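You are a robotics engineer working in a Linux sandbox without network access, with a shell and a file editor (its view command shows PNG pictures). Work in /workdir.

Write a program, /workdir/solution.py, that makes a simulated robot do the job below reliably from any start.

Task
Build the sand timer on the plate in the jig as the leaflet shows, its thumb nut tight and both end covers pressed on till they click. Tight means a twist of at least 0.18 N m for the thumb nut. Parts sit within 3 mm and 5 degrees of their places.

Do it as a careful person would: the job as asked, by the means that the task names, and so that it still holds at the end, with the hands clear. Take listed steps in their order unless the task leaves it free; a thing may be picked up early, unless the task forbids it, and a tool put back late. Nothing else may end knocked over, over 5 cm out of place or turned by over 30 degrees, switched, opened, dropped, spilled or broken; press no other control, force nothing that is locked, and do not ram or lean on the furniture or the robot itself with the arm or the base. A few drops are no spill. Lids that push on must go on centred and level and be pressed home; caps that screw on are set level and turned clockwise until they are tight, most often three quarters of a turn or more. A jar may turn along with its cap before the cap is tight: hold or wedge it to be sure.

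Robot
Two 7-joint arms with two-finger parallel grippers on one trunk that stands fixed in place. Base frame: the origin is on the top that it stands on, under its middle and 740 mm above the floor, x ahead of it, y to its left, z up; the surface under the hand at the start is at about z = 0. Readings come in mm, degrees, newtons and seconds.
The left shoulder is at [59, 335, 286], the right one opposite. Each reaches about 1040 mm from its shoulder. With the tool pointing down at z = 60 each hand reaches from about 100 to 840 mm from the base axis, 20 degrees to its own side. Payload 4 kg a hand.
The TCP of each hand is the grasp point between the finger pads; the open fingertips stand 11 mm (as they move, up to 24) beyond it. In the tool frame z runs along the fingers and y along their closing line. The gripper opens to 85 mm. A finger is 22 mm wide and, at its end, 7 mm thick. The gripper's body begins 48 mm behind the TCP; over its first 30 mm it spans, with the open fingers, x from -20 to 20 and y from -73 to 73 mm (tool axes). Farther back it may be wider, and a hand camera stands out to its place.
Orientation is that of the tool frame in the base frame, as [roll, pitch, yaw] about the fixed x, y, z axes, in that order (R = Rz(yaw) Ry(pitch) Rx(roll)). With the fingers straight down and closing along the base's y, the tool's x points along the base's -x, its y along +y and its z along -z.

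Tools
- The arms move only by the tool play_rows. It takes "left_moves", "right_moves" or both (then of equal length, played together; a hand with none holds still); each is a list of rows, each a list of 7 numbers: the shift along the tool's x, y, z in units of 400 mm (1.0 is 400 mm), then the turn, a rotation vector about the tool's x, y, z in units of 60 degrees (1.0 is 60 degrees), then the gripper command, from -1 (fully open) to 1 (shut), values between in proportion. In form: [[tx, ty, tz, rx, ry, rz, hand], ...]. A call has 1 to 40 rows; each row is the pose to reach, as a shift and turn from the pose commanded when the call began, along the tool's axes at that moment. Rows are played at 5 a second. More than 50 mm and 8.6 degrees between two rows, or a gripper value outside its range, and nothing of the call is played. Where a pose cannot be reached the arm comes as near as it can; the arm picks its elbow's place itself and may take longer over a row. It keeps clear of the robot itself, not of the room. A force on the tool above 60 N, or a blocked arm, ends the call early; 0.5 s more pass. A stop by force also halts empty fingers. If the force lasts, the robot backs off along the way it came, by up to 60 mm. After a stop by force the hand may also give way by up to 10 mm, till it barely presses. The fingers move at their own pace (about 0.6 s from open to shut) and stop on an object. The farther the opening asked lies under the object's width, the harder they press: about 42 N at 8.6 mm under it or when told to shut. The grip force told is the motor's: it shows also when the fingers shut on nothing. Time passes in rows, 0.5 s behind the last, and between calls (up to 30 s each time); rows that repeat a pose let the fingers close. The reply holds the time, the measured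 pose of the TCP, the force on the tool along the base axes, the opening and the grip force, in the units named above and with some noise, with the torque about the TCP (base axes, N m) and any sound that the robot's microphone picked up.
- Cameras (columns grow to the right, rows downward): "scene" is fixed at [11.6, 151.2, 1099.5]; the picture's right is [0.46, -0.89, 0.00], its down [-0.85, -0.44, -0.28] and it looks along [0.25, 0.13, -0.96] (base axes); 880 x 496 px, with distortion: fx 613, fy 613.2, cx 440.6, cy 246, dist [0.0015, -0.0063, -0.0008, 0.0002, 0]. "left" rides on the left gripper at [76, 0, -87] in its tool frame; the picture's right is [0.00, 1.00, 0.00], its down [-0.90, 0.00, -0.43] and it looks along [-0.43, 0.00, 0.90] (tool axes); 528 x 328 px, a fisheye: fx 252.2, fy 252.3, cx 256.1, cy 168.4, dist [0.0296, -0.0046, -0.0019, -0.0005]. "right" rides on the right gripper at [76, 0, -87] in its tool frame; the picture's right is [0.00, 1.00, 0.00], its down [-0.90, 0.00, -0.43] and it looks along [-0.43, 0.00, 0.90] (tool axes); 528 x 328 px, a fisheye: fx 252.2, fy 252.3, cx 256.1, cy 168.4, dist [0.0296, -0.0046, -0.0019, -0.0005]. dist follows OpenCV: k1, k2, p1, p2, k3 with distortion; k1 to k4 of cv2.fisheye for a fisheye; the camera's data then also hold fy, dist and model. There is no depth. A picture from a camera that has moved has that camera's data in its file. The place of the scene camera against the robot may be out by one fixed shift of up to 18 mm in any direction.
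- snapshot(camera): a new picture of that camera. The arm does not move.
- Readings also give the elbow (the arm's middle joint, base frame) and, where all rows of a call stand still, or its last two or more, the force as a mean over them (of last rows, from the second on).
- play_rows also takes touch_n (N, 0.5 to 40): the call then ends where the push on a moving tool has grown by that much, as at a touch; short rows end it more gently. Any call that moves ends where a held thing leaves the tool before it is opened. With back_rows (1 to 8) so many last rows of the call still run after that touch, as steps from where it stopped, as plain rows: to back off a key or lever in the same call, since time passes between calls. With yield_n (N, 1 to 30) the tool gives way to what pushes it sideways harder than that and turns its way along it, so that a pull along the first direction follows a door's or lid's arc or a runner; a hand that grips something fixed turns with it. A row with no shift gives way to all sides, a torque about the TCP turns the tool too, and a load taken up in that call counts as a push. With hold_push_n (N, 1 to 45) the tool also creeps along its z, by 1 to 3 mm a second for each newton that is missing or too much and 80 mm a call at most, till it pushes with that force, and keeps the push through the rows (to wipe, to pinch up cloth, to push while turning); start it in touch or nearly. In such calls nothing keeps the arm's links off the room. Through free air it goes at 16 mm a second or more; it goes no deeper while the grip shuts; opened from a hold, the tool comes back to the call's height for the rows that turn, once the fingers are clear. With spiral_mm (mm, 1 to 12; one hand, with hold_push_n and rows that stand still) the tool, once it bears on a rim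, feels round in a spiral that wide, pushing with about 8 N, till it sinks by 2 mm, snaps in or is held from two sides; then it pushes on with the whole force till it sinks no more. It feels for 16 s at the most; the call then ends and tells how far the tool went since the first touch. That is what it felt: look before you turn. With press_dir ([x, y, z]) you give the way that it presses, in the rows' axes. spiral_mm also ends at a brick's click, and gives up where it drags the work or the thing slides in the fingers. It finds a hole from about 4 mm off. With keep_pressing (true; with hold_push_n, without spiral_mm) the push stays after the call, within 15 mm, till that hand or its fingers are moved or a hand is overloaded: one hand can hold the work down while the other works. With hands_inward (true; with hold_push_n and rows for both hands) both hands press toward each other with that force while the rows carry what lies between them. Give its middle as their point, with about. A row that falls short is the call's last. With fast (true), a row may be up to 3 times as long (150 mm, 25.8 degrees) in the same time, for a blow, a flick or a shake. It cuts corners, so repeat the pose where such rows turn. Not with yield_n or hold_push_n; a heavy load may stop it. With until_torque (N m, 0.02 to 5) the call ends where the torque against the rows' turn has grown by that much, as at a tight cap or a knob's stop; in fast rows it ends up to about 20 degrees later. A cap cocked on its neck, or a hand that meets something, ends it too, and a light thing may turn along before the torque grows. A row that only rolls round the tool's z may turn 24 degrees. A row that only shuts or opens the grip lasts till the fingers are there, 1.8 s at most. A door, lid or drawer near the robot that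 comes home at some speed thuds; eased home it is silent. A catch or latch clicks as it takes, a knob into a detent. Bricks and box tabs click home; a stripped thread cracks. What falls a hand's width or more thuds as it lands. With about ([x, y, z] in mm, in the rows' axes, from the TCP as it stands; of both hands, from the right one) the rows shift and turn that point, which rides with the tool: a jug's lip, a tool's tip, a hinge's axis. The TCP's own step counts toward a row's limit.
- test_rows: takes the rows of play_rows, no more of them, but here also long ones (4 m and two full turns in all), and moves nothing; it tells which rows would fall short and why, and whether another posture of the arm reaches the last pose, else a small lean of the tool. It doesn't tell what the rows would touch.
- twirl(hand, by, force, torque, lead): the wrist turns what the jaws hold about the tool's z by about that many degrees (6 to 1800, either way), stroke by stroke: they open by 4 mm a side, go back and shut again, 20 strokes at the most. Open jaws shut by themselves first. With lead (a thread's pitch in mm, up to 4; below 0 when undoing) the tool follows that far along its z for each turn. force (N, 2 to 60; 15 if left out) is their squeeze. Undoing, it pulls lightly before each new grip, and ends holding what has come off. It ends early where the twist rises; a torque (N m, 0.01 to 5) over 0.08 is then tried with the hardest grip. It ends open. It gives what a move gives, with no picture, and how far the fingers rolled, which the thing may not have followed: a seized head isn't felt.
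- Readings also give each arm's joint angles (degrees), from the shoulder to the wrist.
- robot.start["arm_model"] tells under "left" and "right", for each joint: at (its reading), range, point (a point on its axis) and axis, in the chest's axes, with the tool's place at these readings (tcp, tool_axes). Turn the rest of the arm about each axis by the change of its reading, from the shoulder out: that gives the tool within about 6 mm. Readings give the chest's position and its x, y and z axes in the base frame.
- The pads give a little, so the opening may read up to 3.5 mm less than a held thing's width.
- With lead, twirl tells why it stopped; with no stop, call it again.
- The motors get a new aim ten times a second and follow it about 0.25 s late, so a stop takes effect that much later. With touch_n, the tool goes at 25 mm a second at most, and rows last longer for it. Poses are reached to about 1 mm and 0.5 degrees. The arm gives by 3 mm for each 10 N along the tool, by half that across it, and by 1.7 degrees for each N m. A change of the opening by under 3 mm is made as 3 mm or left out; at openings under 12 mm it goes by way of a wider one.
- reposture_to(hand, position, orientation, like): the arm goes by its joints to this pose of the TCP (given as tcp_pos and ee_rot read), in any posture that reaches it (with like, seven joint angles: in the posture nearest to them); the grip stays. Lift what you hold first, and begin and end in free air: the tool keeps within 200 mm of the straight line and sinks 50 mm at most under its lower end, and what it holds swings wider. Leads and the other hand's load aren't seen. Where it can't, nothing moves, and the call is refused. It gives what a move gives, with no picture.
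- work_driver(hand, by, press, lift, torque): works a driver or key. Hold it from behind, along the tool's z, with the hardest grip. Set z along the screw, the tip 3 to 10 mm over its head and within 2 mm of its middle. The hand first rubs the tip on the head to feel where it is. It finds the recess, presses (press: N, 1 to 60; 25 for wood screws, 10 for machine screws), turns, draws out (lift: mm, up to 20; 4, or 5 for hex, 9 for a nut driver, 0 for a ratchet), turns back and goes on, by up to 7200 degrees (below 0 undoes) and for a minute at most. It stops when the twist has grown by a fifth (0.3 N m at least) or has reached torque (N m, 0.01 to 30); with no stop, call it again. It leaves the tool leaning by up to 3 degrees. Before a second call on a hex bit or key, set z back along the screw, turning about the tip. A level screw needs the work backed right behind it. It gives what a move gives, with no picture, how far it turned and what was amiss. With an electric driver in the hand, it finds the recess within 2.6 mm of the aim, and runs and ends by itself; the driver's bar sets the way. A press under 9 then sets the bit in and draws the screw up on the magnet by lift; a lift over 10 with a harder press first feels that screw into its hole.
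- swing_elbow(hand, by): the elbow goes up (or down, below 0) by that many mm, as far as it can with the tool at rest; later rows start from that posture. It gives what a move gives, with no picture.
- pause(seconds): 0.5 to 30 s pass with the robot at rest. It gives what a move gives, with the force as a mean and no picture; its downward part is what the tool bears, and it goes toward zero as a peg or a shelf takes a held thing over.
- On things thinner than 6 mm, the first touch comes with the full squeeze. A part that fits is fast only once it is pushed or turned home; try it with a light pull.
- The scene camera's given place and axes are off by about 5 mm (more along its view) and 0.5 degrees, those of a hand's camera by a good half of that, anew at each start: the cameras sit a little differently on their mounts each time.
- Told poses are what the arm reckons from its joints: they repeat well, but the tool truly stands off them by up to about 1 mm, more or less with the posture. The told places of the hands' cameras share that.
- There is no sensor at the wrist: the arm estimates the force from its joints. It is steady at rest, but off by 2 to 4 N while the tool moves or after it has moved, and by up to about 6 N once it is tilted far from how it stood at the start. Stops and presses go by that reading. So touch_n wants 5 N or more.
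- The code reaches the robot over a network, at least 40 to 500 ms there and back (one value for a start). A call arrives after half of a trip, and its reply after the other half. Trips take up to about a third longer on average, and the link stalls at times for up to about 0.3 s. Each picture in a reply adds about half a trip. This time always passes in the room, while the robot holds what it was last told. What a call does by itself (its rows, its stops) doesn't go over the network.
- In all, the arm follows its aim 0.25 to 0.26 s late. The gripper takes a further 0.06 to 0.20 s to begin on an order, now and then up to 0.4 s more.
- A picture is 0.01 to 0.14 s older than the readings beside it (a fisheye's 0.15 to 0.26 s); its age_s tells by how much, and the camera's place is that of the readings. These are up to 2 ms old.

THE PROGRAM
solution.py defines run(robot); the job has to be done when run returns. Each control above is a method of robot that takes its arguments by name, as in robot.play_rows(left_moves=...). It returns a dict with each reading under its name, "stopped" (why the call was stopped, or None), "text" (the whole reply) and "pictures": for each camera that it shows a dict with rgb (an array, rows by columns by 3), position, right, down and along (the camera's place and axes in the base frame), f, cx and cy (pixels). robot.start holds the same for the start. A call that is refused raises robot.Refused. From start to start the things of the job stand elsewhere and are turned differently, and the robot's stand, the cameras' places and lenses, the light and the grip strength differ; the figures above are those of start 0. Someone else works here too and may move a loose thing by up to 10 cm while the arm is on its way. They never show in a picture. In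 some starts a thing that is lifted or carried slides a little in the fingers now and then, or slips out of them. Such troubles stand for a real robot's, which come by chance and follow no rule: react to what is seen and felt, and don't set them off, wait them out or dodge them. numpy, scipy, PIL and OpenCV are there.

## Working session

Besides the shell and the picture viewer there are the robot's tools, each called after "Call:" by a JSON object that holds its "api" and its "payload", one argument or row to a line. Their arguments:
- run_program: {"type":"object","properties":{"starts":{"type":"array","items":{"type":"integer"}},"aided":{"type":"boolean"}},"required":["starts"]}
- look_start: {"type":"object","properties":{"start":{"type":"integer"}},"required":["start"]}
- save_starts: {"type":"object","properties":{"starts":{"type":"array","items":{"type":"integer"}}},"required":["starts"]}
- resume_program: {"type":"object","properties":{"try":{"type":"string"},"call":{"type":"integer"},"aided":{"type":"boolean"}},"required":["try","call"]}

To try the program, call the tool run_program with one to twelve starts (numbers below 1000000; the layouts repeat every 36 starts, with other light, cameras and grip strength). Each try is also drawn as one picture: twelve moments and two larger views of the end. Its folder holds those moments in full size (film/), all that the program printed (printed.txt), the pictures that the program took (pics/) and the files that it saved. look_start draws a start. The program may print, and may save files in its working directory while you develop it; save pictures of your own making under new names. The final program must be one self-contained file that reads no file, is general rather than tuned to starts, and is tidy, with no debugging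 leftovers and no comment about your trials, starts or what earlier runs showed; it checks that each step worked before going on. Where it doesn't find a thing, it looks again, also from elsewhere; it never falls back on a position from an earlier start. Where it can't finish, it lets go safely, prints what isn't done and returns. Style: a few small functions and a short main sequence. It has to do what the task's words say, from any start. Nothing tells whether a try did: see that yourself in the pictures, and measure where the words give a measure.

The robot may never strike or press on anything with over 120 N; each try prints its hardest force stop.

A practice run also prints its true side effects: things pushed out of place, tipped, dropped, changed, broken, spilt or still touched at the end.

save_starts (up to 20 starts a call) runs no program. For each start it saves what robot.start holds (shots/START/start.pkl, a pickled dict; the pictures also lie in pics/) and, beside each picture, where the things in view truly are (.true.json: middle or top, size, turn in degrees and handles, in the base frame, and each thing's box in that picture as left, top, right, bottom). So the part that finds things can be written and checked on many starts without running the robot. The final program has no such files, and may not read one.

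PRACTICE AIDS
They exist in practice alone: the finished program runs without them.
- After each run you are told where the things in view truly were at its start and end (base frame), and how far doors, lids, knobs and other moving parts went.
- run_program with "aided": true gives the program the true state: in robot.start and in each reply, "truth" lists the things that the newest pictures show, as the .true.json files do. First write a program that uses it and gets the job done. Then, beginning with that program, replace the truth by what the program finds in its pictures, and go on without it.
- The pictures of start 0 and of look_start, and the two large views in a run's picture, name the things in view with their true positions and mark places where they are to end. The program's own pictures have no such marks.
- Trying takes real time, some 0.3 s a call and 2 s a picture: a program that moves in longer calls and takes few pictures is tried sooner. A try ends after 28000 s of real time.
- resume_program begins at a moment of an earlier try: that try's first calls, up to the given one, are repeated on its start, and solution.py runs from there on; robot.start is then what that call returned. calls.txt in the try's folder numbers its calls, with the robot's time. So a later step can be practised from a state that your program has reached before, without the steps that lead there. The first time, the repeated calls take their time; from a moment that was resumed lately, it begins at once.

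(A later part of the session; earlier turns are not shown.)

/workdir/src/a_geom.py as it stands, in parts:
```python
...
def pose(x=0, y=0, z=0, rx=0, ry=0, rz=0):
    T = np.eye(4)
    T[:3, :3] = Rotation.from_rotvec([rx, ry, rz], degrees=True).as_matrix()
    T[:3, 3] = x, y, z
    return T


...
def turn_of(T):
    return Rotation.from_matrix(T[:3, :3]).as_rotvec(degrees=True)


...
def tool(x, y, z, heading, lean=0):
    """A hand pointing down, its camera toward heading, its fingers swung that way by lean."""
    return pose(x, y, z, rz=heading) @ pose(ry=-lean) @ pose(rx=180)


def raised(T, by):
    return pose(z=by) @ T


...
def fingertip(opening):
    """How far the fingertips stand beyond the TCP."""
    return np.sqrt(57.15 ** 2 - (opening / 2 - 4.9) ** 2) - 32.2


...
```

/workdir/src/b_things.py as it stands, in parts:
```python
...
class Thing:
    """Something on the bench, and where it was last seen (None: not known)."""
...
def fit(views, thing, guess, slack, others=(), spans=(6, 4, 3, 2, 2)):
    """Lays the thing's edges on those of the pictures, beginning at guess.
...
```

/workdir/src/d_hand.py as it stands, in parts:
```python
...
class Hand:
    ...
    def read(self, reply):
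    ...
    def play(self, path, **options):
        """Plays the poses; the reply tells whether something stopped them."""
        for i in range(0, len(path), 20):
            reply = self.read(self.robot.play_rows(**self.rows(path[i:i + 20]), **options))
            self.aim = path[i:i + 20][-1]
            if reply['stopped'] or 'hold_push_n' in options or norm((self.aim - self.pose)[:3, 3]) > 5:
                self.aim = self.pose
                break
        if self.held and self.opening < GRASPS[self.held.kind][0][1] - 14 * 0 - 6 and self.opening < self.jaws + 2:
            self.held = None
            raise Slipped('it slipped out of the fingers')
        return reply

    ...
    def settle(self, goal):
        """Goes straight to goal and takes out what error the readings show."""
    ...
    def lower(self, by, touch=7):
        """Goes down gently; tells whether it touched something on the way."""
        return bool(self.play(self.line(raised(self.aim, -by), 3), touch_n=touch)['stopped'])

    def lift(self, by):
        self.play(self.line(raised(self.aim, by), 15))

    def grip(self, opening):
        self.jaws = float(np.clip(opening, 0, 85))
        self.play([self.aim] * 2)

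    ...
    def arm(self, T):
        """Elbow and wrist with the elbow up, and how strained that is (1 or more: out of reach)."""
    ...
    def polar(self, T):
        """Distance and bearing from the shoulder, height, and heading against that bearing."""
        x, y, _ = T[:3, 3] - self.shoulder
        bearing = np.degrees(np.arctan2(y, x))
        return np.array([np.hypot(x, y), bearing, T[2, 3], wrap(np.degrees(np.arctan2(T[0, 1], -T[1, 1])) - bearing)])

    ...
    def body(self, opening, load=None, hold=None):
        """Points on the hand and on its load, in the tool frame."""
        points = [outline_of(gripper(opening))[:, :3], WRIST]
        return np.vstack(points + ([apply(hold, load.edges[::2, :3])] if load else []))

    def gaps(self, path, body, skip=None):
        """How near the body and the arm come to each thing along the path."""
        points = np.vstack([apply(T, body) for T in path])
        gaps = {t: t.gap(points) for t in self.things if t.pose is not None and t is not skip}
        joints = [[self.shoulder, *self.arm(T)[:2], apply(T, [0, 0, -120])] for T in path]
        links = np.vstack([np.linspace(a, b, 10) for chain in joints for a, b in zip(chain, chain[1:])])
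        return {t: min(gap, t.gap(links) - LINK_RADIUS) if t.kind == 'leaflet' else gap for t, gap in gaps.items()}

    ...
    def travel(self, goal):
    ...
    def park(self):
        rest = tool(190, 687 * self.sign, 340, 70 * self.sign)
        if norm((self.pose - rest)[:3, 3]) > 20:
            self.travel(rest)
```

```bash
cd /workdir; python3 - <<'E'
s=open('src/d_hand.py').read()
s=s.replace("if self.held and self.opening < GRASPS[self.held.kind][0][1] - 14 * 0 - 6 and self.opening < self.jaws + 2:","if self.held and self.opening < self.jaws + 1.5:")
open('src/d_hand.py','w').write(s)
E
cat > src/e_plan.py <<'E'
# ---------------------------------------------------------------- planning

ANY_WAY = range(0, 360, 15)
# For each part: width, headings, offsets along the part, height of the fingertips.
GRIPS = {
    'disc': [(40, ANY_WAY, [0], 1)],
    'washer': [(24, ANY_WAY, [0], -1.5)],
    'nut': [(25.5, ANY_WAY, [0], 2.5)],
    'board': [(52, [0, 180], [0, 30, -30, 55, -55], 2.5)],
    'glass': [(18, [0, 180], [36, -36, 50, -50, 68, -68, 85, -85], -6)],
    'cover': [(52, [0, 180], [0], 3), (34, [90, 270], [0], 3)],
}
SPARE = 9
HOVER = 45


def grasps(part):
    """Ways to hold the part: the hand's pose in the part's frame, the width, and a cost."""
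    for width, headings, offsets, tips in GRIPS[part.kind]:
        if part.kind != 'glass':
            tips = max(tips, 1 - part.pose[2, 3])
        for heading, offset, lean in itertools.product(headings, offsets, (0, 12, -12, 24, -24, 36, -36, 48)):
            sin, cos = np.sin(np.radians(lean)), np.cos(np.radians(lean))
            tip = pose(offset, rz=heading) @ tool(11 * cos * np.clip(lean / 30, -1, 1), 0, tips + 11 * abs(sin), 0, lean)
            cost = abs(lean) / 6 + abs(offset) / 20 + (part.kind == 'glass' and (offset < 0 or heading != 0))
            yield tip @ pose(z=-fingertip(width)), width, cost


def strain(hand, T):
    return max(hand.arm(raised(T, z))[2] for z in (0, HOVER + 20))


def room(hand, T, width, part):
    """The gaps to all other things as the open hand comes down to T."""
    return hand.gaps([raised(T, z) for z in (0, 5, 11, 18, 26, 40)], hand.body(width + SPARE), part)


def plans(hands, part, goals, usable=lambda grasp, width: True):
    """Ways to take the part and bring it to one of the goals, best first: hand, grasp, width, goal."""
    found = []
    for hand, (grasp, width, cost) in itertools.product(hands, grasps(part)):
        at_part = strain(hand, part.pose @ grasp)
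        if at_part < 1 and usable(grasp, width):
            found.append((cost + 3 * at_part ** 3, hand, grasp, width))
    ranked = []
    for cost, hand, grasp, width in sorted(found, key=lambda item: item[0]):
        if len(ranked) > 12:
            break
        gap = min(room(hand, part.pose @ grasp, width, part).values())
        if gap < .5:
            continue
        efforts = [3 * strain(hand, goal @ grasp) ** 3 + (hand.polar(goal @ grasp)[3] / 120) ** 2
                   if strain(hand, goal @ grasp) < 1 else np.inf for goal in goals]
        for i in np.argsort(efforts)[:6]:
            if np.isfinite(efforts[i]) and min(room(hand, goals[i] @ grasp, width, part).values()) > -2.5:
                ranked.append((cost + efforts[i] + max(0, 6 - gap), hand, grasp, width, goals[i]))
                break
    return [item[1:] for item in sorted(ranked, key=lambda item: item[0])]


E
cat > w/aided_main.py <<'E'
import pickle,time
np.set_printoptions(precision=2,suppress=True,linewidth=170)
REC=[]
def six(T): return np.r_[T[:3,3],turn_of(T)]
class Bench:
    def __init__(self, robot):
        self.robot=robot
        self.things=[Thing(k) for k in ('robot','jig','racks','leaflet','disc','board','washer','nut','glass')]+[Thing('cover',f'cover {i}') for i in (1,2)]
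        self.by={t.name:t for t in self.things}
        self.by['robot'].pose=np.eye(4)
        self.hands=[Hand(robot,s,self.things) for s in('left','right')]
    def others(self,*skip): return [t for t in self.things if t.pose is not None and t not in skip and t.kind not in('robot','leaflet')]
    def use(self,hand):
        for h in self.hands:
            if h is not hand: h.park()
def truth(B,tr):
    c=0
    for t in tr:
        k={'wall plate':'jig','spacer disc':'disc','scale board':'board','brass washer':'washer','thumb nut':'nut','sand glass':'glass','end cover':'cover','leaflet':'leaflet'}.get(t['name'])
        if not k: continue
        if k=='cover': c+=1;k=f'cover {c}'
        z=0 if k=='jig' else t['centre'][2] if k=='glass' else t['foot_top_z'][0]
        B.by[k].pose=pose(*t['centre'][:2],z,rz=t['yaw'])
    B.by['racks'].pose=B.by['jig'].pose
def showtruth(B,name):
    o=B.robot.pause(seconds=.5)
    print('   truth',[(t['name'],t['centre'],t['yaw'],t['tilt'],t['foot_top_z']) for t in o.get('truth',[]) if name in t['name']])
def look(h,tag):
    v=h.look();REC.append((tag,v.picture,v.tool,v.opening,h.side));return v
def calibrate(B,h):
    B.use(h);jig=B.by['jig'];views=[];b=h.polar(jig.pose)[1]
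    for tw in(-100,0,100):
        h.travel(tool(*jig.pose[:2,3],150,b+tw));views.append(look(h,'cal'))
    T=jig.pose
    for spans in((12,8,6,4,3),(4,3,2,2)):
        T,q,c=fit(views,jig,T,[8,8,1,.1,.1,3,4,4,4,.5,.5,.5],B.others(jig,B.by['racks']),spans);h.camera_error=h.camera_error@c
    print('cal',h.side,six(T),q,six(h.camera_error));jig.pose=B.by['racks'].pose=T
def pick(B,h,part,G,w):
    h.jaws=w+SPARE
    h.travel(raised(part.pose@G,HOVER));v=look(h,'hover '+part.name)
    T,q,_=fit([v],part,part.pose,[5,5,.3,.3,.3,5 if part.kind in('board','glass','cover') else .01],B.others(part),(8,6,4,3,2,2));print(' hover',six(inv(part.pose)@T),round(q,2));part.pose=T
    h.settle(raised(T@G,16));t=h.lower(16);print(' low',t,h.pose[:3,3]-(T@G)[:3,3])
    h.grip(w-12);print(' grip',h.opening)
    v=look(h,'gripped '+part.name)
    T,q,_=fit([v],part,part.pose,[5,5,.1,.1,.1,5 if part.kind in('board','glass','cover') else .01],B.others(part),(4,3,2,2));print(' gripped',six(inv(part.pose)@T),round(q,2));part.pose=T
    h.held,h.hold=part,inv(h.pose)@T;print(' hold',six(G@h.hold))
    h.lift(20)
def snd(o): return [l for l in o['text'].split('\n') if not l.startswith(('left_','right_','chest','clock')) and 'joints allow' not in l]
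def place(B,h,part,w,base,rel,entry):
    h.travel(raised(base.pose@rel@inv(h.hold),entry+10));v=look(h,'over '+part.name)
    T,q,_=fit([v],part,part.pose,[3,3,3,1,5,1 if part.kind in('board','glass','cover') else .01],B.others(part),(4,3,2,2));print(' inhand',six(inv(part.pose)@T),round(q,2))
    T,q,_=fit([v],base,base.pose,[3,3,1,.05,.05,1],B.others(base,B.by['racks']),(6,4,3,2,2));print(' base',six(inv(base.pose)@T),round(q,2));base.pose=T
    goal=base.pose@rel@inv(h.hold)
    h.settle(raised(goal,entry+3))
    t=h.lower(entry+5);print(' lowered',t,h.pose[:3,3]-goal[:3,3])
    if h.pose[2,3]-goal[2,3]>3 and part.kind!='glass':
        o=h.play([h.aim]*3,hold_push_n=10 if part.kind!='cover' else 30,spiral_mm=4);print(' spiral',h.pose[:3,3]-goal[:3,3],snd(o),o[h.side+'_wrist_force'])
    if part.kind=='cover':
        o=h.play([h.aim]*8,hold_push_n=32);print(' press',h.pose[:3,3]-goal[:3,3],snd(o),o[h.side+'_wrist_force'])
    if part.kind=='nut':
        h.held=None
        for k in range(5):
            o=h.read(B.robot.twirl(hand=h.side,by=1800,force=20,torque=.25,lead=1));print(' twirl',h.pose[:3,3]-goal[:3,3],snd(o),o['stopped'],o['clock'],h.opening);showtruth(B,'nut')
            if 'twist' in o['text'] or 'tight' in o['text']: break
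        h.aim=h.pose
    h.held=None;h.grip(w+SPARE);h.lift(HOVER);part.pose=base.pose@rel;part.fitted=True
    v=look(h,'done '+part.name)
    T,q,_=fit([v],part,part.pose,[3,3,3,1,1,1 if part.kind in('board','glass','cover') else .01],B.others(part),(4,3,2,2));print(' done',six(inv(part.pose)@T),round(q,2))
    showtruth(B,part.kind)
def run(robot):
    B=Bench(robot);truth(B,robot.start['truth']);b=B.by
    try:
        for h in B.hands: h.park()
        for h in B.hands: calibrate(B,h)
        for name,base,rel,entry in[('disc','jig',pose(z=24),32),('board','jig',pose(z=30),26),('washer','jig',pose(z=42),14),('nut','jig',pose(z=45),11),('glass','board',pose(z=39.5),20),('cover 1','board',pose(123,0,39.5),10),('cover 2','board',pose(-123,0,39.5),10)]:
            part,base=b[name],b[base];print(name);t0=time.time()
            rels=[rel@pose(rz=a) for a in (ANY_WAY if name in('disc','washer','nut') else(0,180))]
            P=plans(B.hands,part,[base.pose@r for r in rels],lambda G,w:w!=34 and (name!='nut' or G[2,2]<-.999))
            h,G,w,goal=P[0];print(' plan',len(P),h.side,six(G),time.time()-t0)
            B.use(h);pick(B,h,part,G,w);place(B,h,part,w,base,inv(base.pose)@goal,entry)
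        for h in B.hands: h.park()
    finally: pickle.dump(REC,open('rec.pkl','wb'))
E
cat src/a_geom.py src/b_things.py src/d_hand.py src/e_plan.py w/aided_main.py > solution.py
```

```text
(no output)
```

Call:
{"api": "run_program", "payload": {
  "starts": [0],
  "aided": true
}}

```text
start 0: the program crashed; ended at 111 s after 63 calls; force stops 0; side effects: none; picture: runs/009_start0/film.png
truly, at the start (base frame, mm): spacer disc middle [235.0, 358.0, 16.0], turned -90.0 degrees; brass washer middle [235.0, 292.0, 15.0], turned -90.0 degrees; scale board middle [295.0, 568.0, 25.0], turned -124.0 degrees; sand glass middle [440.0, -49.0, 9.0], turned -162.0 degrees; thumb nut middle [165.0, 250.0, 6.0], turned 176.0 degrees; end cover middle [187.0, 172.0, 9.0], turned 116.0 degrees; end cover middle [451.0, -125.0, 9.0], turned 162.0 degrees; wall plate middle [370.0, 210.0, 34.0], turned -90.0 degrees; leaflet middle [611.0, 284.0, 133.0], turned -98.0 degrees
truly, at the end (base frame, mm): spacer disc middle [371.0, 211.0, 29.0], turned 0.0 degrees; brass washer middle [235.0, 292.0, 15.0], turned -90.0 degrees; scale board middle [383.0, 555.0, 25.0], turned -120.0 degrees; sand glass middle [440.0, -49.0, 9.0], turned -162.0 degrees; thumb nut middle [165.0, 250.0, 6.0], turned 176.0 degrees; end cover middle [187.0, 172.0, 9.0], turned 116.0 degrees; end cover middle [451.0, -125.0, 9.0], turned 162.0 degrees; wall plate middle [370.0, 210.0, 34.0], turned -90.0 degrees; leaflet middle [611.0, 284.0, 133.0], turned -98.0 degrees
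cal left [369.53 209.29  -0.11   0.01   0.05 -89.97] 0.7930152192088112 [-2.21 -1.24 -1.66 -0.05 -0.05  0.12]
cal right [370.32 211.52  -0.19   0.1    0.11 -89.93] 0.7396024945497064 [-0.08 -0.1  -1.39 -0.23 -0.26 -0.14]
disc
 plan 13 right [ -0.     0.    23.92 155.88  90.     0.  ] 0.671966552734375
 hover [-1.08 -0.11 -0.    0.01 -0.    0.  ] 0.78
 low False [-0.49 -0.48 -1.02]
 grip 40.0
 gripped [-0.34  0.04 -0.    0.   -0.    0.  ] 0.69
 hold [-0.56  0.45 -0.29  0.05 -0.14 -0.1 ]
 inhand [ 1.05  0.33 -0.96  0.05 -1.38  0.  ] 0.67
 base [ 0.21  0.21  0.25 -0.   -0.   -0.03] 0.74
 lowered True [-0.25 -0.38 32.03]
 spiral [ 0.05 -0.48  1.93] ['the right tool went since the first touch: [0.3, -0.5, -29.7]', 'stopped in row 3 (right hand): it sank and bears again, or is held from two sides; the commanded pose is now the measured one'] [0.0, 0.1, 2.0]
 done [ 0.74  0.17  0.62  0.03  0.   -0.  ] 0.87
   truth [('spacer disc', [371.0, 211.0, 29.0], 0.0, 0, [26.0, 32.0])]
board
 plan 13 left [ -0.04  -0.    25.24   0.   168.     0.  ] 0.28595614433288574
 hover [ 4.22 -0.75  0.02  0.   -0.02  2.35] 0.24
 low False [0.45 0.44 0.24]
 grip 40.4
 gripped [ 0.35  0.2   0.   -0.    0.   -0.27] 0.27
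 hold [ 0.97  0.08 -0.24  0.1  -0.02 -0.49]
Traceback (most recent call last):
  File "solution.py", line 584, in run
    B.use(h);pick(B,h,part,G,w);place(B,h,part,w,base,inv(base.pose)@goal,entry)
             ~~~~^^^^^^^^^^^^^^
  File "solution.py", line 551, in pick
    h.lift(20)
    ~~~~~~^^^^
  File "solution.py", line 343, in lift
    self.play(self.line(raised(self.aim, by), 15))
    ~~~~~~~~~^^^^^^^^^^^^^^^^^^^^^^^^^^^^^^^^^^^^^
  File "solution.py", line 321, in play
    raise Slipped('it slipped out of the fingers')
<run_path>.Slipped: it slipped out of the fingers
```

```bash
cd /workdir && ls && wc -l src/* w/* && cat src/a_geom.py src/b_things.py
```

```text
pics
runs
shots
solution.py
src
start0
w
     134 src/a_geom.py
     140 src/b_things.py
     170 src/d_hand.py
      60 src/e_plan.py
    4114 w/a.png
      82 w/aided_main.py
   12254 w/b.png
      19 w/base0.py
      51 w/base1.py
       0 w/cal0.pkl
      19 w/cam.py
      51 w/collect.py
      22 w/fd2.py
     103 w/fitdims.py
     649 w/layouts.png
      10 w/list.py
      10 w/mont.py
      23 w/plot.py
       9 w/sheet.py
   15242 w/sheet0.png
   13579 w/sheet1.png
   15313 w/sheet2.png
       0 w/t_plan.py
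   62054 total
"""Builds the sand timer: disc, board, washer, thumb nut, glass, two covers.

Lengths are in mm and angles in degrees. A pose is a 4 x 4 matrix. A part's own
frame has its origin under its middle (the glass: on its axis), x along the timer.
"""
import itertools

import cv2
import numpy as np
from numpy.linalg import inv, norm
from scipy.spatial.transform import Rotation


class Trouble(Exception):
    """A step did not work out."""


# ---------------------------------------------------------------- geometry

def pose(x=0, y=0, z=0, rx=0, ry=0, rz=0):
    T = np.eye(4)
    T[:3, :3] = Rotation.from_rotvec([rx, ry, rz], degrees=True).as_matrix()
    T[:3, 3] = x, y, z
    return T


def apply(T, points):
    return np.asarray(points, float) @ T[:3, :3].T + T[:3, 3]


def turn_of(T):
    return Rotation.from_matrix(T[:3, :3]).as_rotvec(degrees=True)


def yaw_of(T):
    return np.degrees(np.arctan2(T[1, 0], T[0, 0]))


def tilt_of(T):
    return np.degrees(np.arccos(np.clip(T[2, 2], -1, 1)))


def wrap(angle):
    return (angle + 180) % 360 - 180


def unit(v):
    return v / (norm(v, axis=-1, keepdims=True) + 1e-12)


def tool(x, y, z, heading, lean=0):
    """A hand pointing down, its camera toward heading, its fingers swung that way by lean."""
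    return pose(x, y, z, rz=heading) @ pose(ry=-lean) @ pose(rx=180)


def raised(T, by):
    return pose(z=by) @ T


class Solid:
    """A convex prism: its bounding planes, and points with directions along its edges."""

    def __init__(self, corners, z0, z1, spacing=4.0):
        corners = np.array(corners, float)
        sides = np.roll(corners, -1, 0) - corners
        out = unit(sides)[:, ::-1] * [1, -1]
        self.planes = np.r_[np.c_[out, 0 * out[:, 0], -(out * corners).sum(1)],
                            [[0, 0, 1, -z1], [0, 0, -1, z0]]]

        def spread(length):
            count = max(1, int(length / spacing))
            return (np.arange(count) + .5) / count
        edges = [[*(corner + s * side), z, *unit(side), 0] for corner, side in zip(corners, sides)
                 for s in spread(norm(side)) for z in {z0, z1}]
        if len(corners) <= 4 and z1 > z0:
            edges += [[*corner, z0 + s * (z1 - z0), 0, 0, 1] for corner in corners for s in spread(z1 - z0)]
        self.edges = np.array(edges)

    def moved(self, T):
        self.planes = self.planes @ inv(T)
        self.edges = np.c_[apply(T, self.edges[:, :3]), self.edges[:, 3:] @ T[:3, :3].T]
        return self


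def block(x, y, length, width, z0, z1, spacing=4.0):
    corners = [x, y] + np.array([[-1, -1], [1, -1], [1, 1], [-1, 1]]) * [length / 2, width / 2]
    return Solid(corners, z0, z1, spacing)


def rod(x, y, diameter, z0, z1):
    count = 28 if diameter > 12 else 10
    angles = np.arange(count) * 2 * np.pi / count
    radius = diameter / 2 / np.cos(np.pi / count)
    return Solid([x, y] + radius * np.c_[np.cos(angles), np.sin(angles)], z0, z1, spacing=99)


BOTH = (1, -1)
FOUR = list(itertools.product(BOTH, BOTH))
SHAPES = {
    'jig': [block(0, 0, 310, 110, 0, 12), block(0, 0, 90, 60, 12, 24), rod(0, 0, 6, 24, 56),
            *[block(88 * i, 0, 25, 76, 12, 31) for i in BOTH],
            *[block(88 * i, 32.3 * j, 25, 11.4, 31, 37) for i, j in FOUR],
            *[rod(146.6 * i, 46.1 * j, 8, 12.2, 12.2) for i, j in FOUR]],
    'racks': [block(-115, -135, 122, 41, 0, 4), block(173, -135, 212, 44, 0, 4),
              *[block(x, -135, 12, 37, 4, 13) for x in (-82, -148)],
              *[block(173 + 83 * i, -135, 17, 40, 4, 20) for i in BOTH]],
    'leaflet': [Solid([(-96, 0), (96, 0), (38, 265)], -210, 210, 20).moved(pose(rz=90) @ pose(rx=90))],
    'disc': [rod(0, 0, 39.8, 0, 6), rod(0, 0, 6.7, 6, 6)],
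    'washer': [rod(0, 0, 23.8, 0, 3), rod(0, 0, 7, 3, 3)],
    'nut': [rod(0, 0, 25.4, 0, 11), rod(0, 0, 6, 11, 11)],
    'cover': [block(0, 0, 34, 52, 0, 15.5, 3), *[rod(0, 18 * j, 9.2, 17, 17) for j in BOTH]],
    'board': [block(0, 0, 280, 52, 0, 12), rod(0, 0, 6.3, 12, 12),
              *[block(123 * i, 0, 34, 52, 12, 39.5, 3) for i in BOTH],
              *[block(117.8 * i, 0, 23.2, 18.6, 39.6, 39.6, 3) for i in BOTH],
              *[rod(123 * i, 18 * j, 5.6, 39.5, 49.5) for i, j in FOUR]],
    'glass': [rod(0, 0, 18, -128, 128).moved(pose(ry=90))],
    'robot': [rod(0, 0, 130, 0, 130), rod(0, 0, 60, 0, 900), *[rod(60, 330 * j, 104, 0, 340) for j in BOTH]],
}


def fingertip(opening):
    """How far the fingertips stand beyond the TCP."""
    return np.sqrt(57.15 ** 2 - (opening / 2 - 4.9) ** 2) - 32.2


def gripper(opening):
    """The hand's solids in the tool frame."""
    tip, pad = fingertip(opening), opening / 2
    return [*[block(0, j * (pad + 4), 22, 8, tip - 12, tip) for j in BOTH],
            *[block(0, j * (pad + 9), 24, 18, tip - 38, tip - 12, 8) for j in BOTH],
            *[block(0, j * (pad + 16), 40, 32, -48, tip - 32, 10) for j in BOTH],
            block(0, 0, 40, 146, -100, -42, 15)]


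def outline_of(solids):
    return np.vstack([solid.edges for solid in solids])


def depth_in(solids, points):
    """For each point, how far it is outside the nearest solid (below 0: inside)."""
    return np.min([(points @ s.planes[:, :3].T + s.planes[:, 3]).max(-1) for s in solids], 0)


def hidden(solids, points, eye):
    """Which points the solids hide from the eye."""
    result = np.zeros(len(points), bool)
    for solid in solids:
        normals, offsets = solid.planes[:, :3], solid.planes[:, 3]
        rate = (eye - points) @ normals.T + 1e-9
        cut = -(points @ normals.T + offsets + .05) / rate
        result |= np.where(rate < 0, cut, 0).max(1) < np.where(rate > 0, cut, 1).min(1)
    return result


class Thing:
    """Something on the bench, and where it was last seen (None: not known)."""

    def __init__(self, kind, name=None):
        self.kind, self.name, self.solids = kind, name or kind, SHAPES[kind]
        self.edges = outline_of(self.solids)
        self.pose = None
        self.fitted = False

    def outline(self, eye):
        """Points and directions of the edges that an eye at this place in the thing's frame may see."""
        if self.kind != 'glass':
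            return self.edges[~hidden(self.solids, self.edges[:, :3], eye)]
        edges = []
        for x in np.r_[-118:-20:4, 22:120:4]:
            side = unit(np.cross([1, 0, 0], eye - [x, 0, 0])) * (8 if x > 56 else 9)
            edges += [[x, *(j * side[1:]), 1, 0, 0] for j in BOTH]
        for x, radius, way in ((-119, 9, -1), (118.5, 7.8, 1), (58, 7.8, -1)):
            ray = unit(eye - [x, 0, 0])
            side = unit(np.cross([1, 0, 0], ray))
            out = way * np.cross(ray, side)
            edges += [[*([x, 0, 0] + radius * (np.cos(a) * out + np.sin(a) * side)),
                       *(np.cos(a) * side - np.sin(a) * out)] for a in np.linspace(-1, 1, 9)]
        return np.array(edges)

    def gap(self, points):
        """How near the points come to this thing."""
        local = apply(inv(self.pose), points)
        low, high = self.edges[:, :3].min(0) - 70, self.edges[:, :3].max(0) + 70
        near = local[((local > low) & (local < high)).all(1)]
        return depth_in(self.solids, near).min() if len(near) else 70.


# ---------------------------------------------------------------- pictures

class View:
    """A picture from a hand's camera, with the hand's state when it was taken."""

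    def __init__(self, picture, hand):
        self.picture, self.hand, self.tool, self.opening = picture, hand, hand.pose, hand.opening
        self.image = cv2.GaussianBlur(picture['rgb'].astype(np.float32), (0, 0), .6)
        self.told = np.eye(4)
        self.told[:3] = np.transpose([picture[key] for key in ('right', 'down', 'along', 'position')])

    @property
    def camera(self):
        return self.told @ self.hand.camera_error

    def project(self, points, camera=None):
        p = self.picture
        local = apply(inv(self.camera if camera is None else camera), points)
        angle = np.arctan2(norm(local[..., :2], axis=-1), local[..., 2])[..., None]
        angle = angle * np.polyval([*p['dist'][::-1], 1], np.minimum(angle, 1.3) ** 2)
        return unit(local[..., :2]) * angle * [p['f'], p['fy']] + [p['cx'], p['cy']]

    def shows(self, points):
        """Which points are in the picture and not behind the fingers."""
        pixels, to_tool = self.project(points), inv(self.tool)
        inside = ((pixels > 5) & (pixels < np.array(self.image.shape[1::-1]) - 6)).all(-1)
        inside &= norm(pixels - [self.picture['cx'], self.picture['cy']], axis=-1) < .98 * self.picture['f']
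        inside[inside] = ~hidden(gripper(self.opening), apply(to_tool, points[inside]),
                                 apply(to_tool, self.camera[:3, 3]))
        return inside

    def edges_near(self, pixels, normals, span):
        """How far along each normal the best edge lies, and its strength."""
        steps = np.arange(-span - 1, span + 1.1, .5)
        grid = (pixels[:, None] + steps[:, None] * normals[:, None]).astype(np.float32)
        profile = cv2.remap(self.image, grid[..., 0], grid[..., 1], cv2.INTER_CUBIC)
        slope = norm(profile[:, 2:] - profile[:, :-2], axis=2)
        before, here, after, steps = slope[:, :-2], slope[:, 1:-1], slope[:, 2:], steps[2:-2]
        peaks = here * (here >= np.maximum(before, after))
        best = np.arange(len(pixels)), (peaks * np.exp(-1.4 * (steps / span) ** 2)).argmax(1)
        bend = np.minimum(before - 2 * here + after, -1e-3)
        return steps[best[1]] + np.clip(.25 * (before - after) / bend, -.3, .3)[best], peaks[best]


def visible_edges(view, thing, T, others):
    eye = view.camera[:3, 3]
    edges = thing.outline(apply(inv(T), eye))
    points = apply(T, edges[:, :3])
    keep = view.shows(points)
    for other in others:
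        to_other = inv(other.pose)
        keep[keep] = ~hidden(other.solids, apply(to_other, points[keep]), apply(to_other, eye))
    return edges[keep]


def fit(views, thing, guess, slack, others=(), spans=(6, 4, 3, 2, 2)):
    """Lays the thing's edges on those of the pictures, beginning at guess.

    slack is how far the pose may stray (shifts, then turns, in the thing's frame); six more
    figures free the camera on its mount as well. Returns the pose, the share of the edges
    that were found, and the camera's correction.
    """
    seen = [(view, visible_edges(view, thing, guess, others)) for view in views]
    seen = [(view, edges) for view, edges in seen if len(edges) > 8]
    slack, x = np.array(slack, float), np.zeros(len(slack))
    if not seen:
        return guess, 0., np.eye(4)

    def pixels(x, along=0.):
        return [view.project(apply(guess @ pose(*x[:6]), edges[:, :3] + along * edges[:, 3:]),
                             view.camera @ pose(*x[6:])) for view, edges in seen]
    for span in spans:
        now = pixels(x)
        normals = [unit(b - a)[:, ::-1] * [1, -1] for a, b in zip(now, pixels(x, .1))]
        offset, strength = np.hstack([view.edges_near(p, n, span) for (view, _), p, n in zip(seen, now, normals)])
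        now, normals = np.vstack(now), np.vstack(normals)
        J = np.transpose([((np.vstack(pixels(x + .01 * e)) - now) * normals).sum(1) / .01 for e in np.eye(len(x))])
        step = 0 * x
        for width in (1, .5, .3, .2, .2):
            weight = np.minimum(strength / 20, 1) ** 2 / (1 + ((offset - J @ step) / (width * span)) ** 2) ** 2
            step = np.linalg.solve(J.T @ (weight[:, None] * J) + np.diag(slack ** -2),
                                   J.T @ (weight * offset) - x / slack ** 2)
        x = x + step
    found = np.minimum(strength / 6, 1) * (abs(offset - J @ step) < .8)
    return guess @ pose(*x[:6]), found.mean(), pose(*x[6:])
```

```bash
cd /workdir && cat src/d_hand.py src/e_plan.py
```

```text
# ---------------------------------------------------------------- hands

UPPER_ARM, FOREARM, WRIST_TO_TCP, LINK_RADIUS = 420.8, 314.4, 309.5, 50
WRIST = outline_of([block(28, 0, 152, 110, -200, -72, 20)])[:, :3]


class Slipped(Trouble):
    """The part has left the hand."""


class Hand:
    def __init__(self, robot, side, things):
        self.robot, self.side, self.things = robot, side, things
        self.sign = 1 if side == 'left' else -1
        self.shoulder = np.array([60, 330 * self.sign, 286.])
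        self.camera_error = np.eye(4)
        self.jaws = 85.
        self.held = self.hold = None
        self.read(robot.start)
        self.aim = self.pose

    def read(self, reply):
        self.pose = pose(*reply[self.side + '_tcp_pos'])
        self.pose[:3, :3] = Rotation.from_euler('xyz', reply[self.side + '_ee_rot'], degrees=True).as_matrix()
        self.opening = reply[self.side + '_gripper_width']
        self.elbow_height = reply[self.side + '_elbow'][2]
        self.twist = -self.sign * reply[self.side + '_joint angles'][6]
        if self.held:
            self.held.pose = self.pose @ self.hold
        return reply

    def rows(self, path):
        shifts = [inv(self.aim) @ T for T in path]
        return {self.side + '_moves': [[*map(float, np.r_[D[:3, 3] / 400, turn_of(D) / 60, 1 - self.jaws / 42.5])]
                                       for D in shifts]}

    def play(self, path, **options):
        """Plays the poses; the reply tells whether something stopped them."""
        for i in range(0, len(path), 20):
            reply = self.read(self.robot.play_rows(**self.rows(path[i:i + 20]), **options))
            self.aim = path[i:i + 20][-1]
            if reply['stopped'] or 'hold_push_n' in options or norm((self.aim - self.pose)[:3, 3]) > 5:
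                self.aim = self.pose
                break
        if self.held and self.opening < self.jaws + 1.5:
            self.held = None
            raise Slipped('it slipped out of the fingers')
        return reply

    def line(self, goal, step=30):
        shift, turn = goal[:3, 3] - self.aim[:3, 3], turn_of(inv(self.aim) @ goal)
        count = int(max(norm(shift) / step, norm(turn) / 6)) + 1
        return [pose(*shift * t) @ self.aim @ pose(0, 0, 0, *turn * t) for t in np.arange(1, count + 1) / count]

    def settle(self, goal):
        """Goes straight to goal and takes out what error the readings show."""
        self.play(self.line(goal))
        for _ in range(3):
            error = inv(self.pose) @ goal
            if norm(error[:3, 3]) < .35 and norm(turn_of(error)) < .25:
                break
            self.play(self.line(self.aim @ error))

    def lower(self, by, touch=7):
        """Goes down gently; tells whether it touched something on the way."""
        return bool(self.play(self.line(raised(self.aim, -by), 3), touch_n=touch)['stopped'])

    def lift(self, by):
        self.play(self.line(raised(self.aim, by), 15))

    def grip(self, opening):
        self.jaws = float(np.clip(opening, 0, 85))
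        self.play([self.aim] * 2)

    def look(self):
        self.read(self.robot.pause(seconds=.5))
        return View(self.robot.snapshot(camera=self.side)['pictures'][self.side], self)

    def arm(self, T):
        """Elbow and wrist with the elbow up, and how strained that is (1 or more: out of reach)."""
        wrist = T[:3, 3] - WRIST_TO_TCP * T[:3, 2]
        way, span = unit(wrist - self.shoulder), norm(wrist - self.shoulder)
        along = np.clip((UPPER_ARM ** 2 - FOREARM ** 2 + span ** 2) / (2 * span), -UPPER_ARM, UPPER_ARM)
        across = unit(np.cross(way, [0, 0, 1]))
        elbow = self.shoulder + along * way + np.sqrt(UPPER_ARM ** 2 - along ** 2) * np.cross(across, way)
        forearm = unit(wrist - elbow)
        bend = np.degrees(np.arccos(np.clip(forearm @ T[:3, 2], -1, 1)))
        roll = np.degrees(np.arctan2(across @ T[:3, 2], np.cross(forearm, across) @ T[:3, 2]))
        twist = np.degrees(np.arctan2(forearm @ T[:3, 1], forearm @ T[:3, 0]))
        strain = max(abs(span - 493) / 233, abs(bend - 62) / 50, abs(roll) / 85, abs(twist) / 155,
                     abs(self.polar(T)[3]) / 155)
        return elbow, wrist, strain

    def polar(self, T):
        """Distance and bearing from the shoulder, height, and heading against that bearing."""
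        x, y, _ = T[:3, 3] - self.shoulder
        bearing = np.degrees(np.arctan2(y, x))
        return np.array([np.hypot(x, y), bearing, T[2, 3], wrap(np.degrees(np.arctan2(T[0, 1], -T[1, 1])) - bearing)])

    def sweep(self, A, B, coarseness=1.):
        """Poses from A to B round the shoulder, turning the way that the wrist allows."""
        a, b = self.polar(A), self.polar(B)
        for end in a, b:
            if abs(end[3]) > 160:
                end[3] += 360 * round((self.twist - end[3]) / 360)
        base = pose(rz=-a[1] - a[3]) @ A
        rest, d = turn_of(inv(base) @ pose(rz=-b[1] - b[3]) @ B), b - a
        length = np.hypot(norm(d[[0, 2]]), np.radians(d[1]) * max(a[0], b[0]))
        count = int(max(length / (25 if self.held else 45), (abs(d[1] + d[3]) + norm(rest)) / 8) / coarseness) + 1
        path = []
        for t in np.arange(1, count + 1) / count:
            radius, bearing, z, twist = a + t * d
            path.append(pose(rz=bearing + twist) @ base @ pose(0, 0, 0, *rest * t))
            path[-1][:3, 3] = apply(pose(*self.shoulder[:2], z, rz=bearing), [radius, 0, 0])
        return path

    def body(self, opening, load=None, hold=None):
        """Points on the hand and on its load, in the tool frame."""
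        points = [outline_of(gripper(opening))[:, :3], WRIST]
        return np.vstack(points + ([apply(hold, load.edges[::2, :3])] if load else []))

    def gaps(self, path, body, skip=None):
        """How near the body and the arm come to each thing along the path."""
        points = np.vstack([apply(T, body) for T in path])
        gaps = {t: t.gap(points) for t in self.things if t.pose is not None and t is not skip}
        joints = [[self.shoulder, *self.arm(T)[:2], apply(T, [0, 0, -120])] for T in path]
        links = np.vstack([np.linspace(a, b, 10) for chain in joints for a, b in zip(chain, chain[1:])])
        return {t: min(gap, t.gap(links) - LINK_RADIUS) if t.kind == 'leaflet' else gap for t, gap in gaps.items()}

    def route(self, A, B, load=None, hold=None):
        """Waypoints from A up, over at the lowest clear height, and down to B; None if there are none."""
        body = self.body(self.jaws, load, hold)
        for heights in sorted(itertools.product((55, 100, 160, 230, 300), repeat=2), key=sum):
            a, b = [raised(T, max(0, h - apply(T, body)[:, 2].min())) for T, h in zip((A, B), heights)]
            path = self.sweep(a, b, .4)
            if (all(self.arm(T)[2] < max(1, self.arm(A)[2] + .3 * (self.arm(A)[2] > 1)) for T in path)
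                    and min(self.gaps(path, body, load).values()) > 10):
                return [a, b, B]
        return None

    def path(self, waypoints, coarseness=1.):
        pairs = zip([self.aim, *waypoints], waypoints)
        return [T for A, B in pairs if not np.allclose(A, B) for T in self.sweep(A, B, coarseness)] or [self.aim]

    def can_follow(self, waypoints):
        path = self.path(waypoints, 2)
        return 'short' not in self.robot.test_rows(**self.rows(path[::-(len(path) // 40 + 1)][::-1]))['text']

    def travel(self, goal):
        waypoints = self.route(self.aim, goal, self.held, self.hold)
        if waypoints is None:
            raise Trouble('there is no clear way for the hand')
        for _ in range(3):
            stopped = self.play(self.path(waypoints))['stopped']
            droop = self.arm(self.aim)[0][2] - self.elbow_height
            if droop > 15:
                self.read(self.robot.swing_elbow(hand=self.side, by=float(droop)))
            if norm((self.pose - goal)[:3, 3]) < 5 and norm(turn_of(inv(self.pose) @ goal)) < 2:
                return
            waypoints = self.route(self.aim, goal, self.held, self.hold)
            if waypoints is None:
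                break
        raise Trouble(f'the hand did not arrive ({stopped})')

    def park(self):
        rest = tool(190, 687 * self.sign, 340, 70 * self.sign)
        if norm((self.pose - rest)[:3, 3]) > 20:
            self.travel(rest)


# ---------------------------------------------------------------- planning

ANY_WAY = range(0, 360, 15)
# For each part: width, headings, offsets along the part, height of the fingertips.
GRIPS = {
    'disc': [(40, ANY_WAY, [0], 1)],
    'washer': [(24, ANY_WAY, [0], -1.5)],
    'nut': [(25.5, ANY_WAY, [0], 2.5)],
    'board': [(52, [0, 180], [0, 30, -30, 55, -55], 2.5)],
    'glass': [(18, [0, 180], [36, -36, 50, -50, 68, -68, 85, -85], -6)],
    'cover': [(52, [0, 180], [0], 3), (34, [90, 270], [0], 3)],
}
SPARE = 9
HOVER = 45


def grasps(part):
    """Ways to hold the part: the hand's pose in the part's frame, the width, and a cost."""
    for width, headings, offsets, tips in GRIPS[part.kind]:
        if part.kind != 'glass':
            tips = max(tips, 1 - part.pose[2, 3])
        for heading, offset, lean in itertools.product(headings, offsets, (0, 12, -12, 24, -24, 36, -36, 48)):
            sin, cos = np.sin(np.radians(lean)), np.cos(np.radians(lean))
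            tip = pose(offset, rz=heading) @ tool(11 * cos * np.clip(lean / 30, -1, 1), 0, tips + 11 * abs(sin), 0, lean)
            cost = abs(lean) / 6 + abs(offset) / 20 + (part.kind == 'glass' and (offset < 0 or heading != 0))
            yield tip @ pose(z=-fingertip(width)), width, cost


def strain(hand, T):
    return max(hand.arm(raised(T, z))[2] for z in (0, HOVER + 20))


def room(hand, T, width, part):
    """The gaps to all other things as the open hand comes down to T."""
    return hand.gaps([raised(T, z) for z in (0, 5, 11, 18, 26, 40)], hand.body(width + SPARE), part)


def plans(hands, part, goals, usable=lambda grasp, width: True):
    """Ways to take the part and bring it to one of the goals, best first: hand, grasp, width, goal."""
    found = []
    for hand, (grasp, width, cost) in itertools.product(hands, grasps(part)):
        at_part = strain(hand, part.pose @ grasp)
        if at_part < 1 and usable(grasp, width):
            found.append((cost + 3 * at_part ** 3, hand, grasp, width))
    ranked = []
    for cost, hand, grasp, width in sorted(found, key=lambda item: item[0]):
        if len(ranked) > 12:
            break
        gap = min(room(hand, part.pose @ grasp, width, part).values())
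        if gap < .5:
            continue
        efforts = [3 * strain(hand, goal @ grasp) ** 3 + (hand.polar(goal @ grasp)[3] / 120) ** 2
                   if strain(hand, goal @ grasp) < 1 else np.inf for goal in goals]
        for i in np.argsort(efforts)[:6]:
            if np.isfinite(efforts[i]) and min(room(hand, goals[i] @ grasp, width, part).values()) > -2.5:
                ranked.append((cost + efforts[i] + max(0, 6 - gap), hand, grasp, width, goals[i]))
                break
    return [item[1:] for item in sorted(ranked, key=lambda item: item[0])]
```

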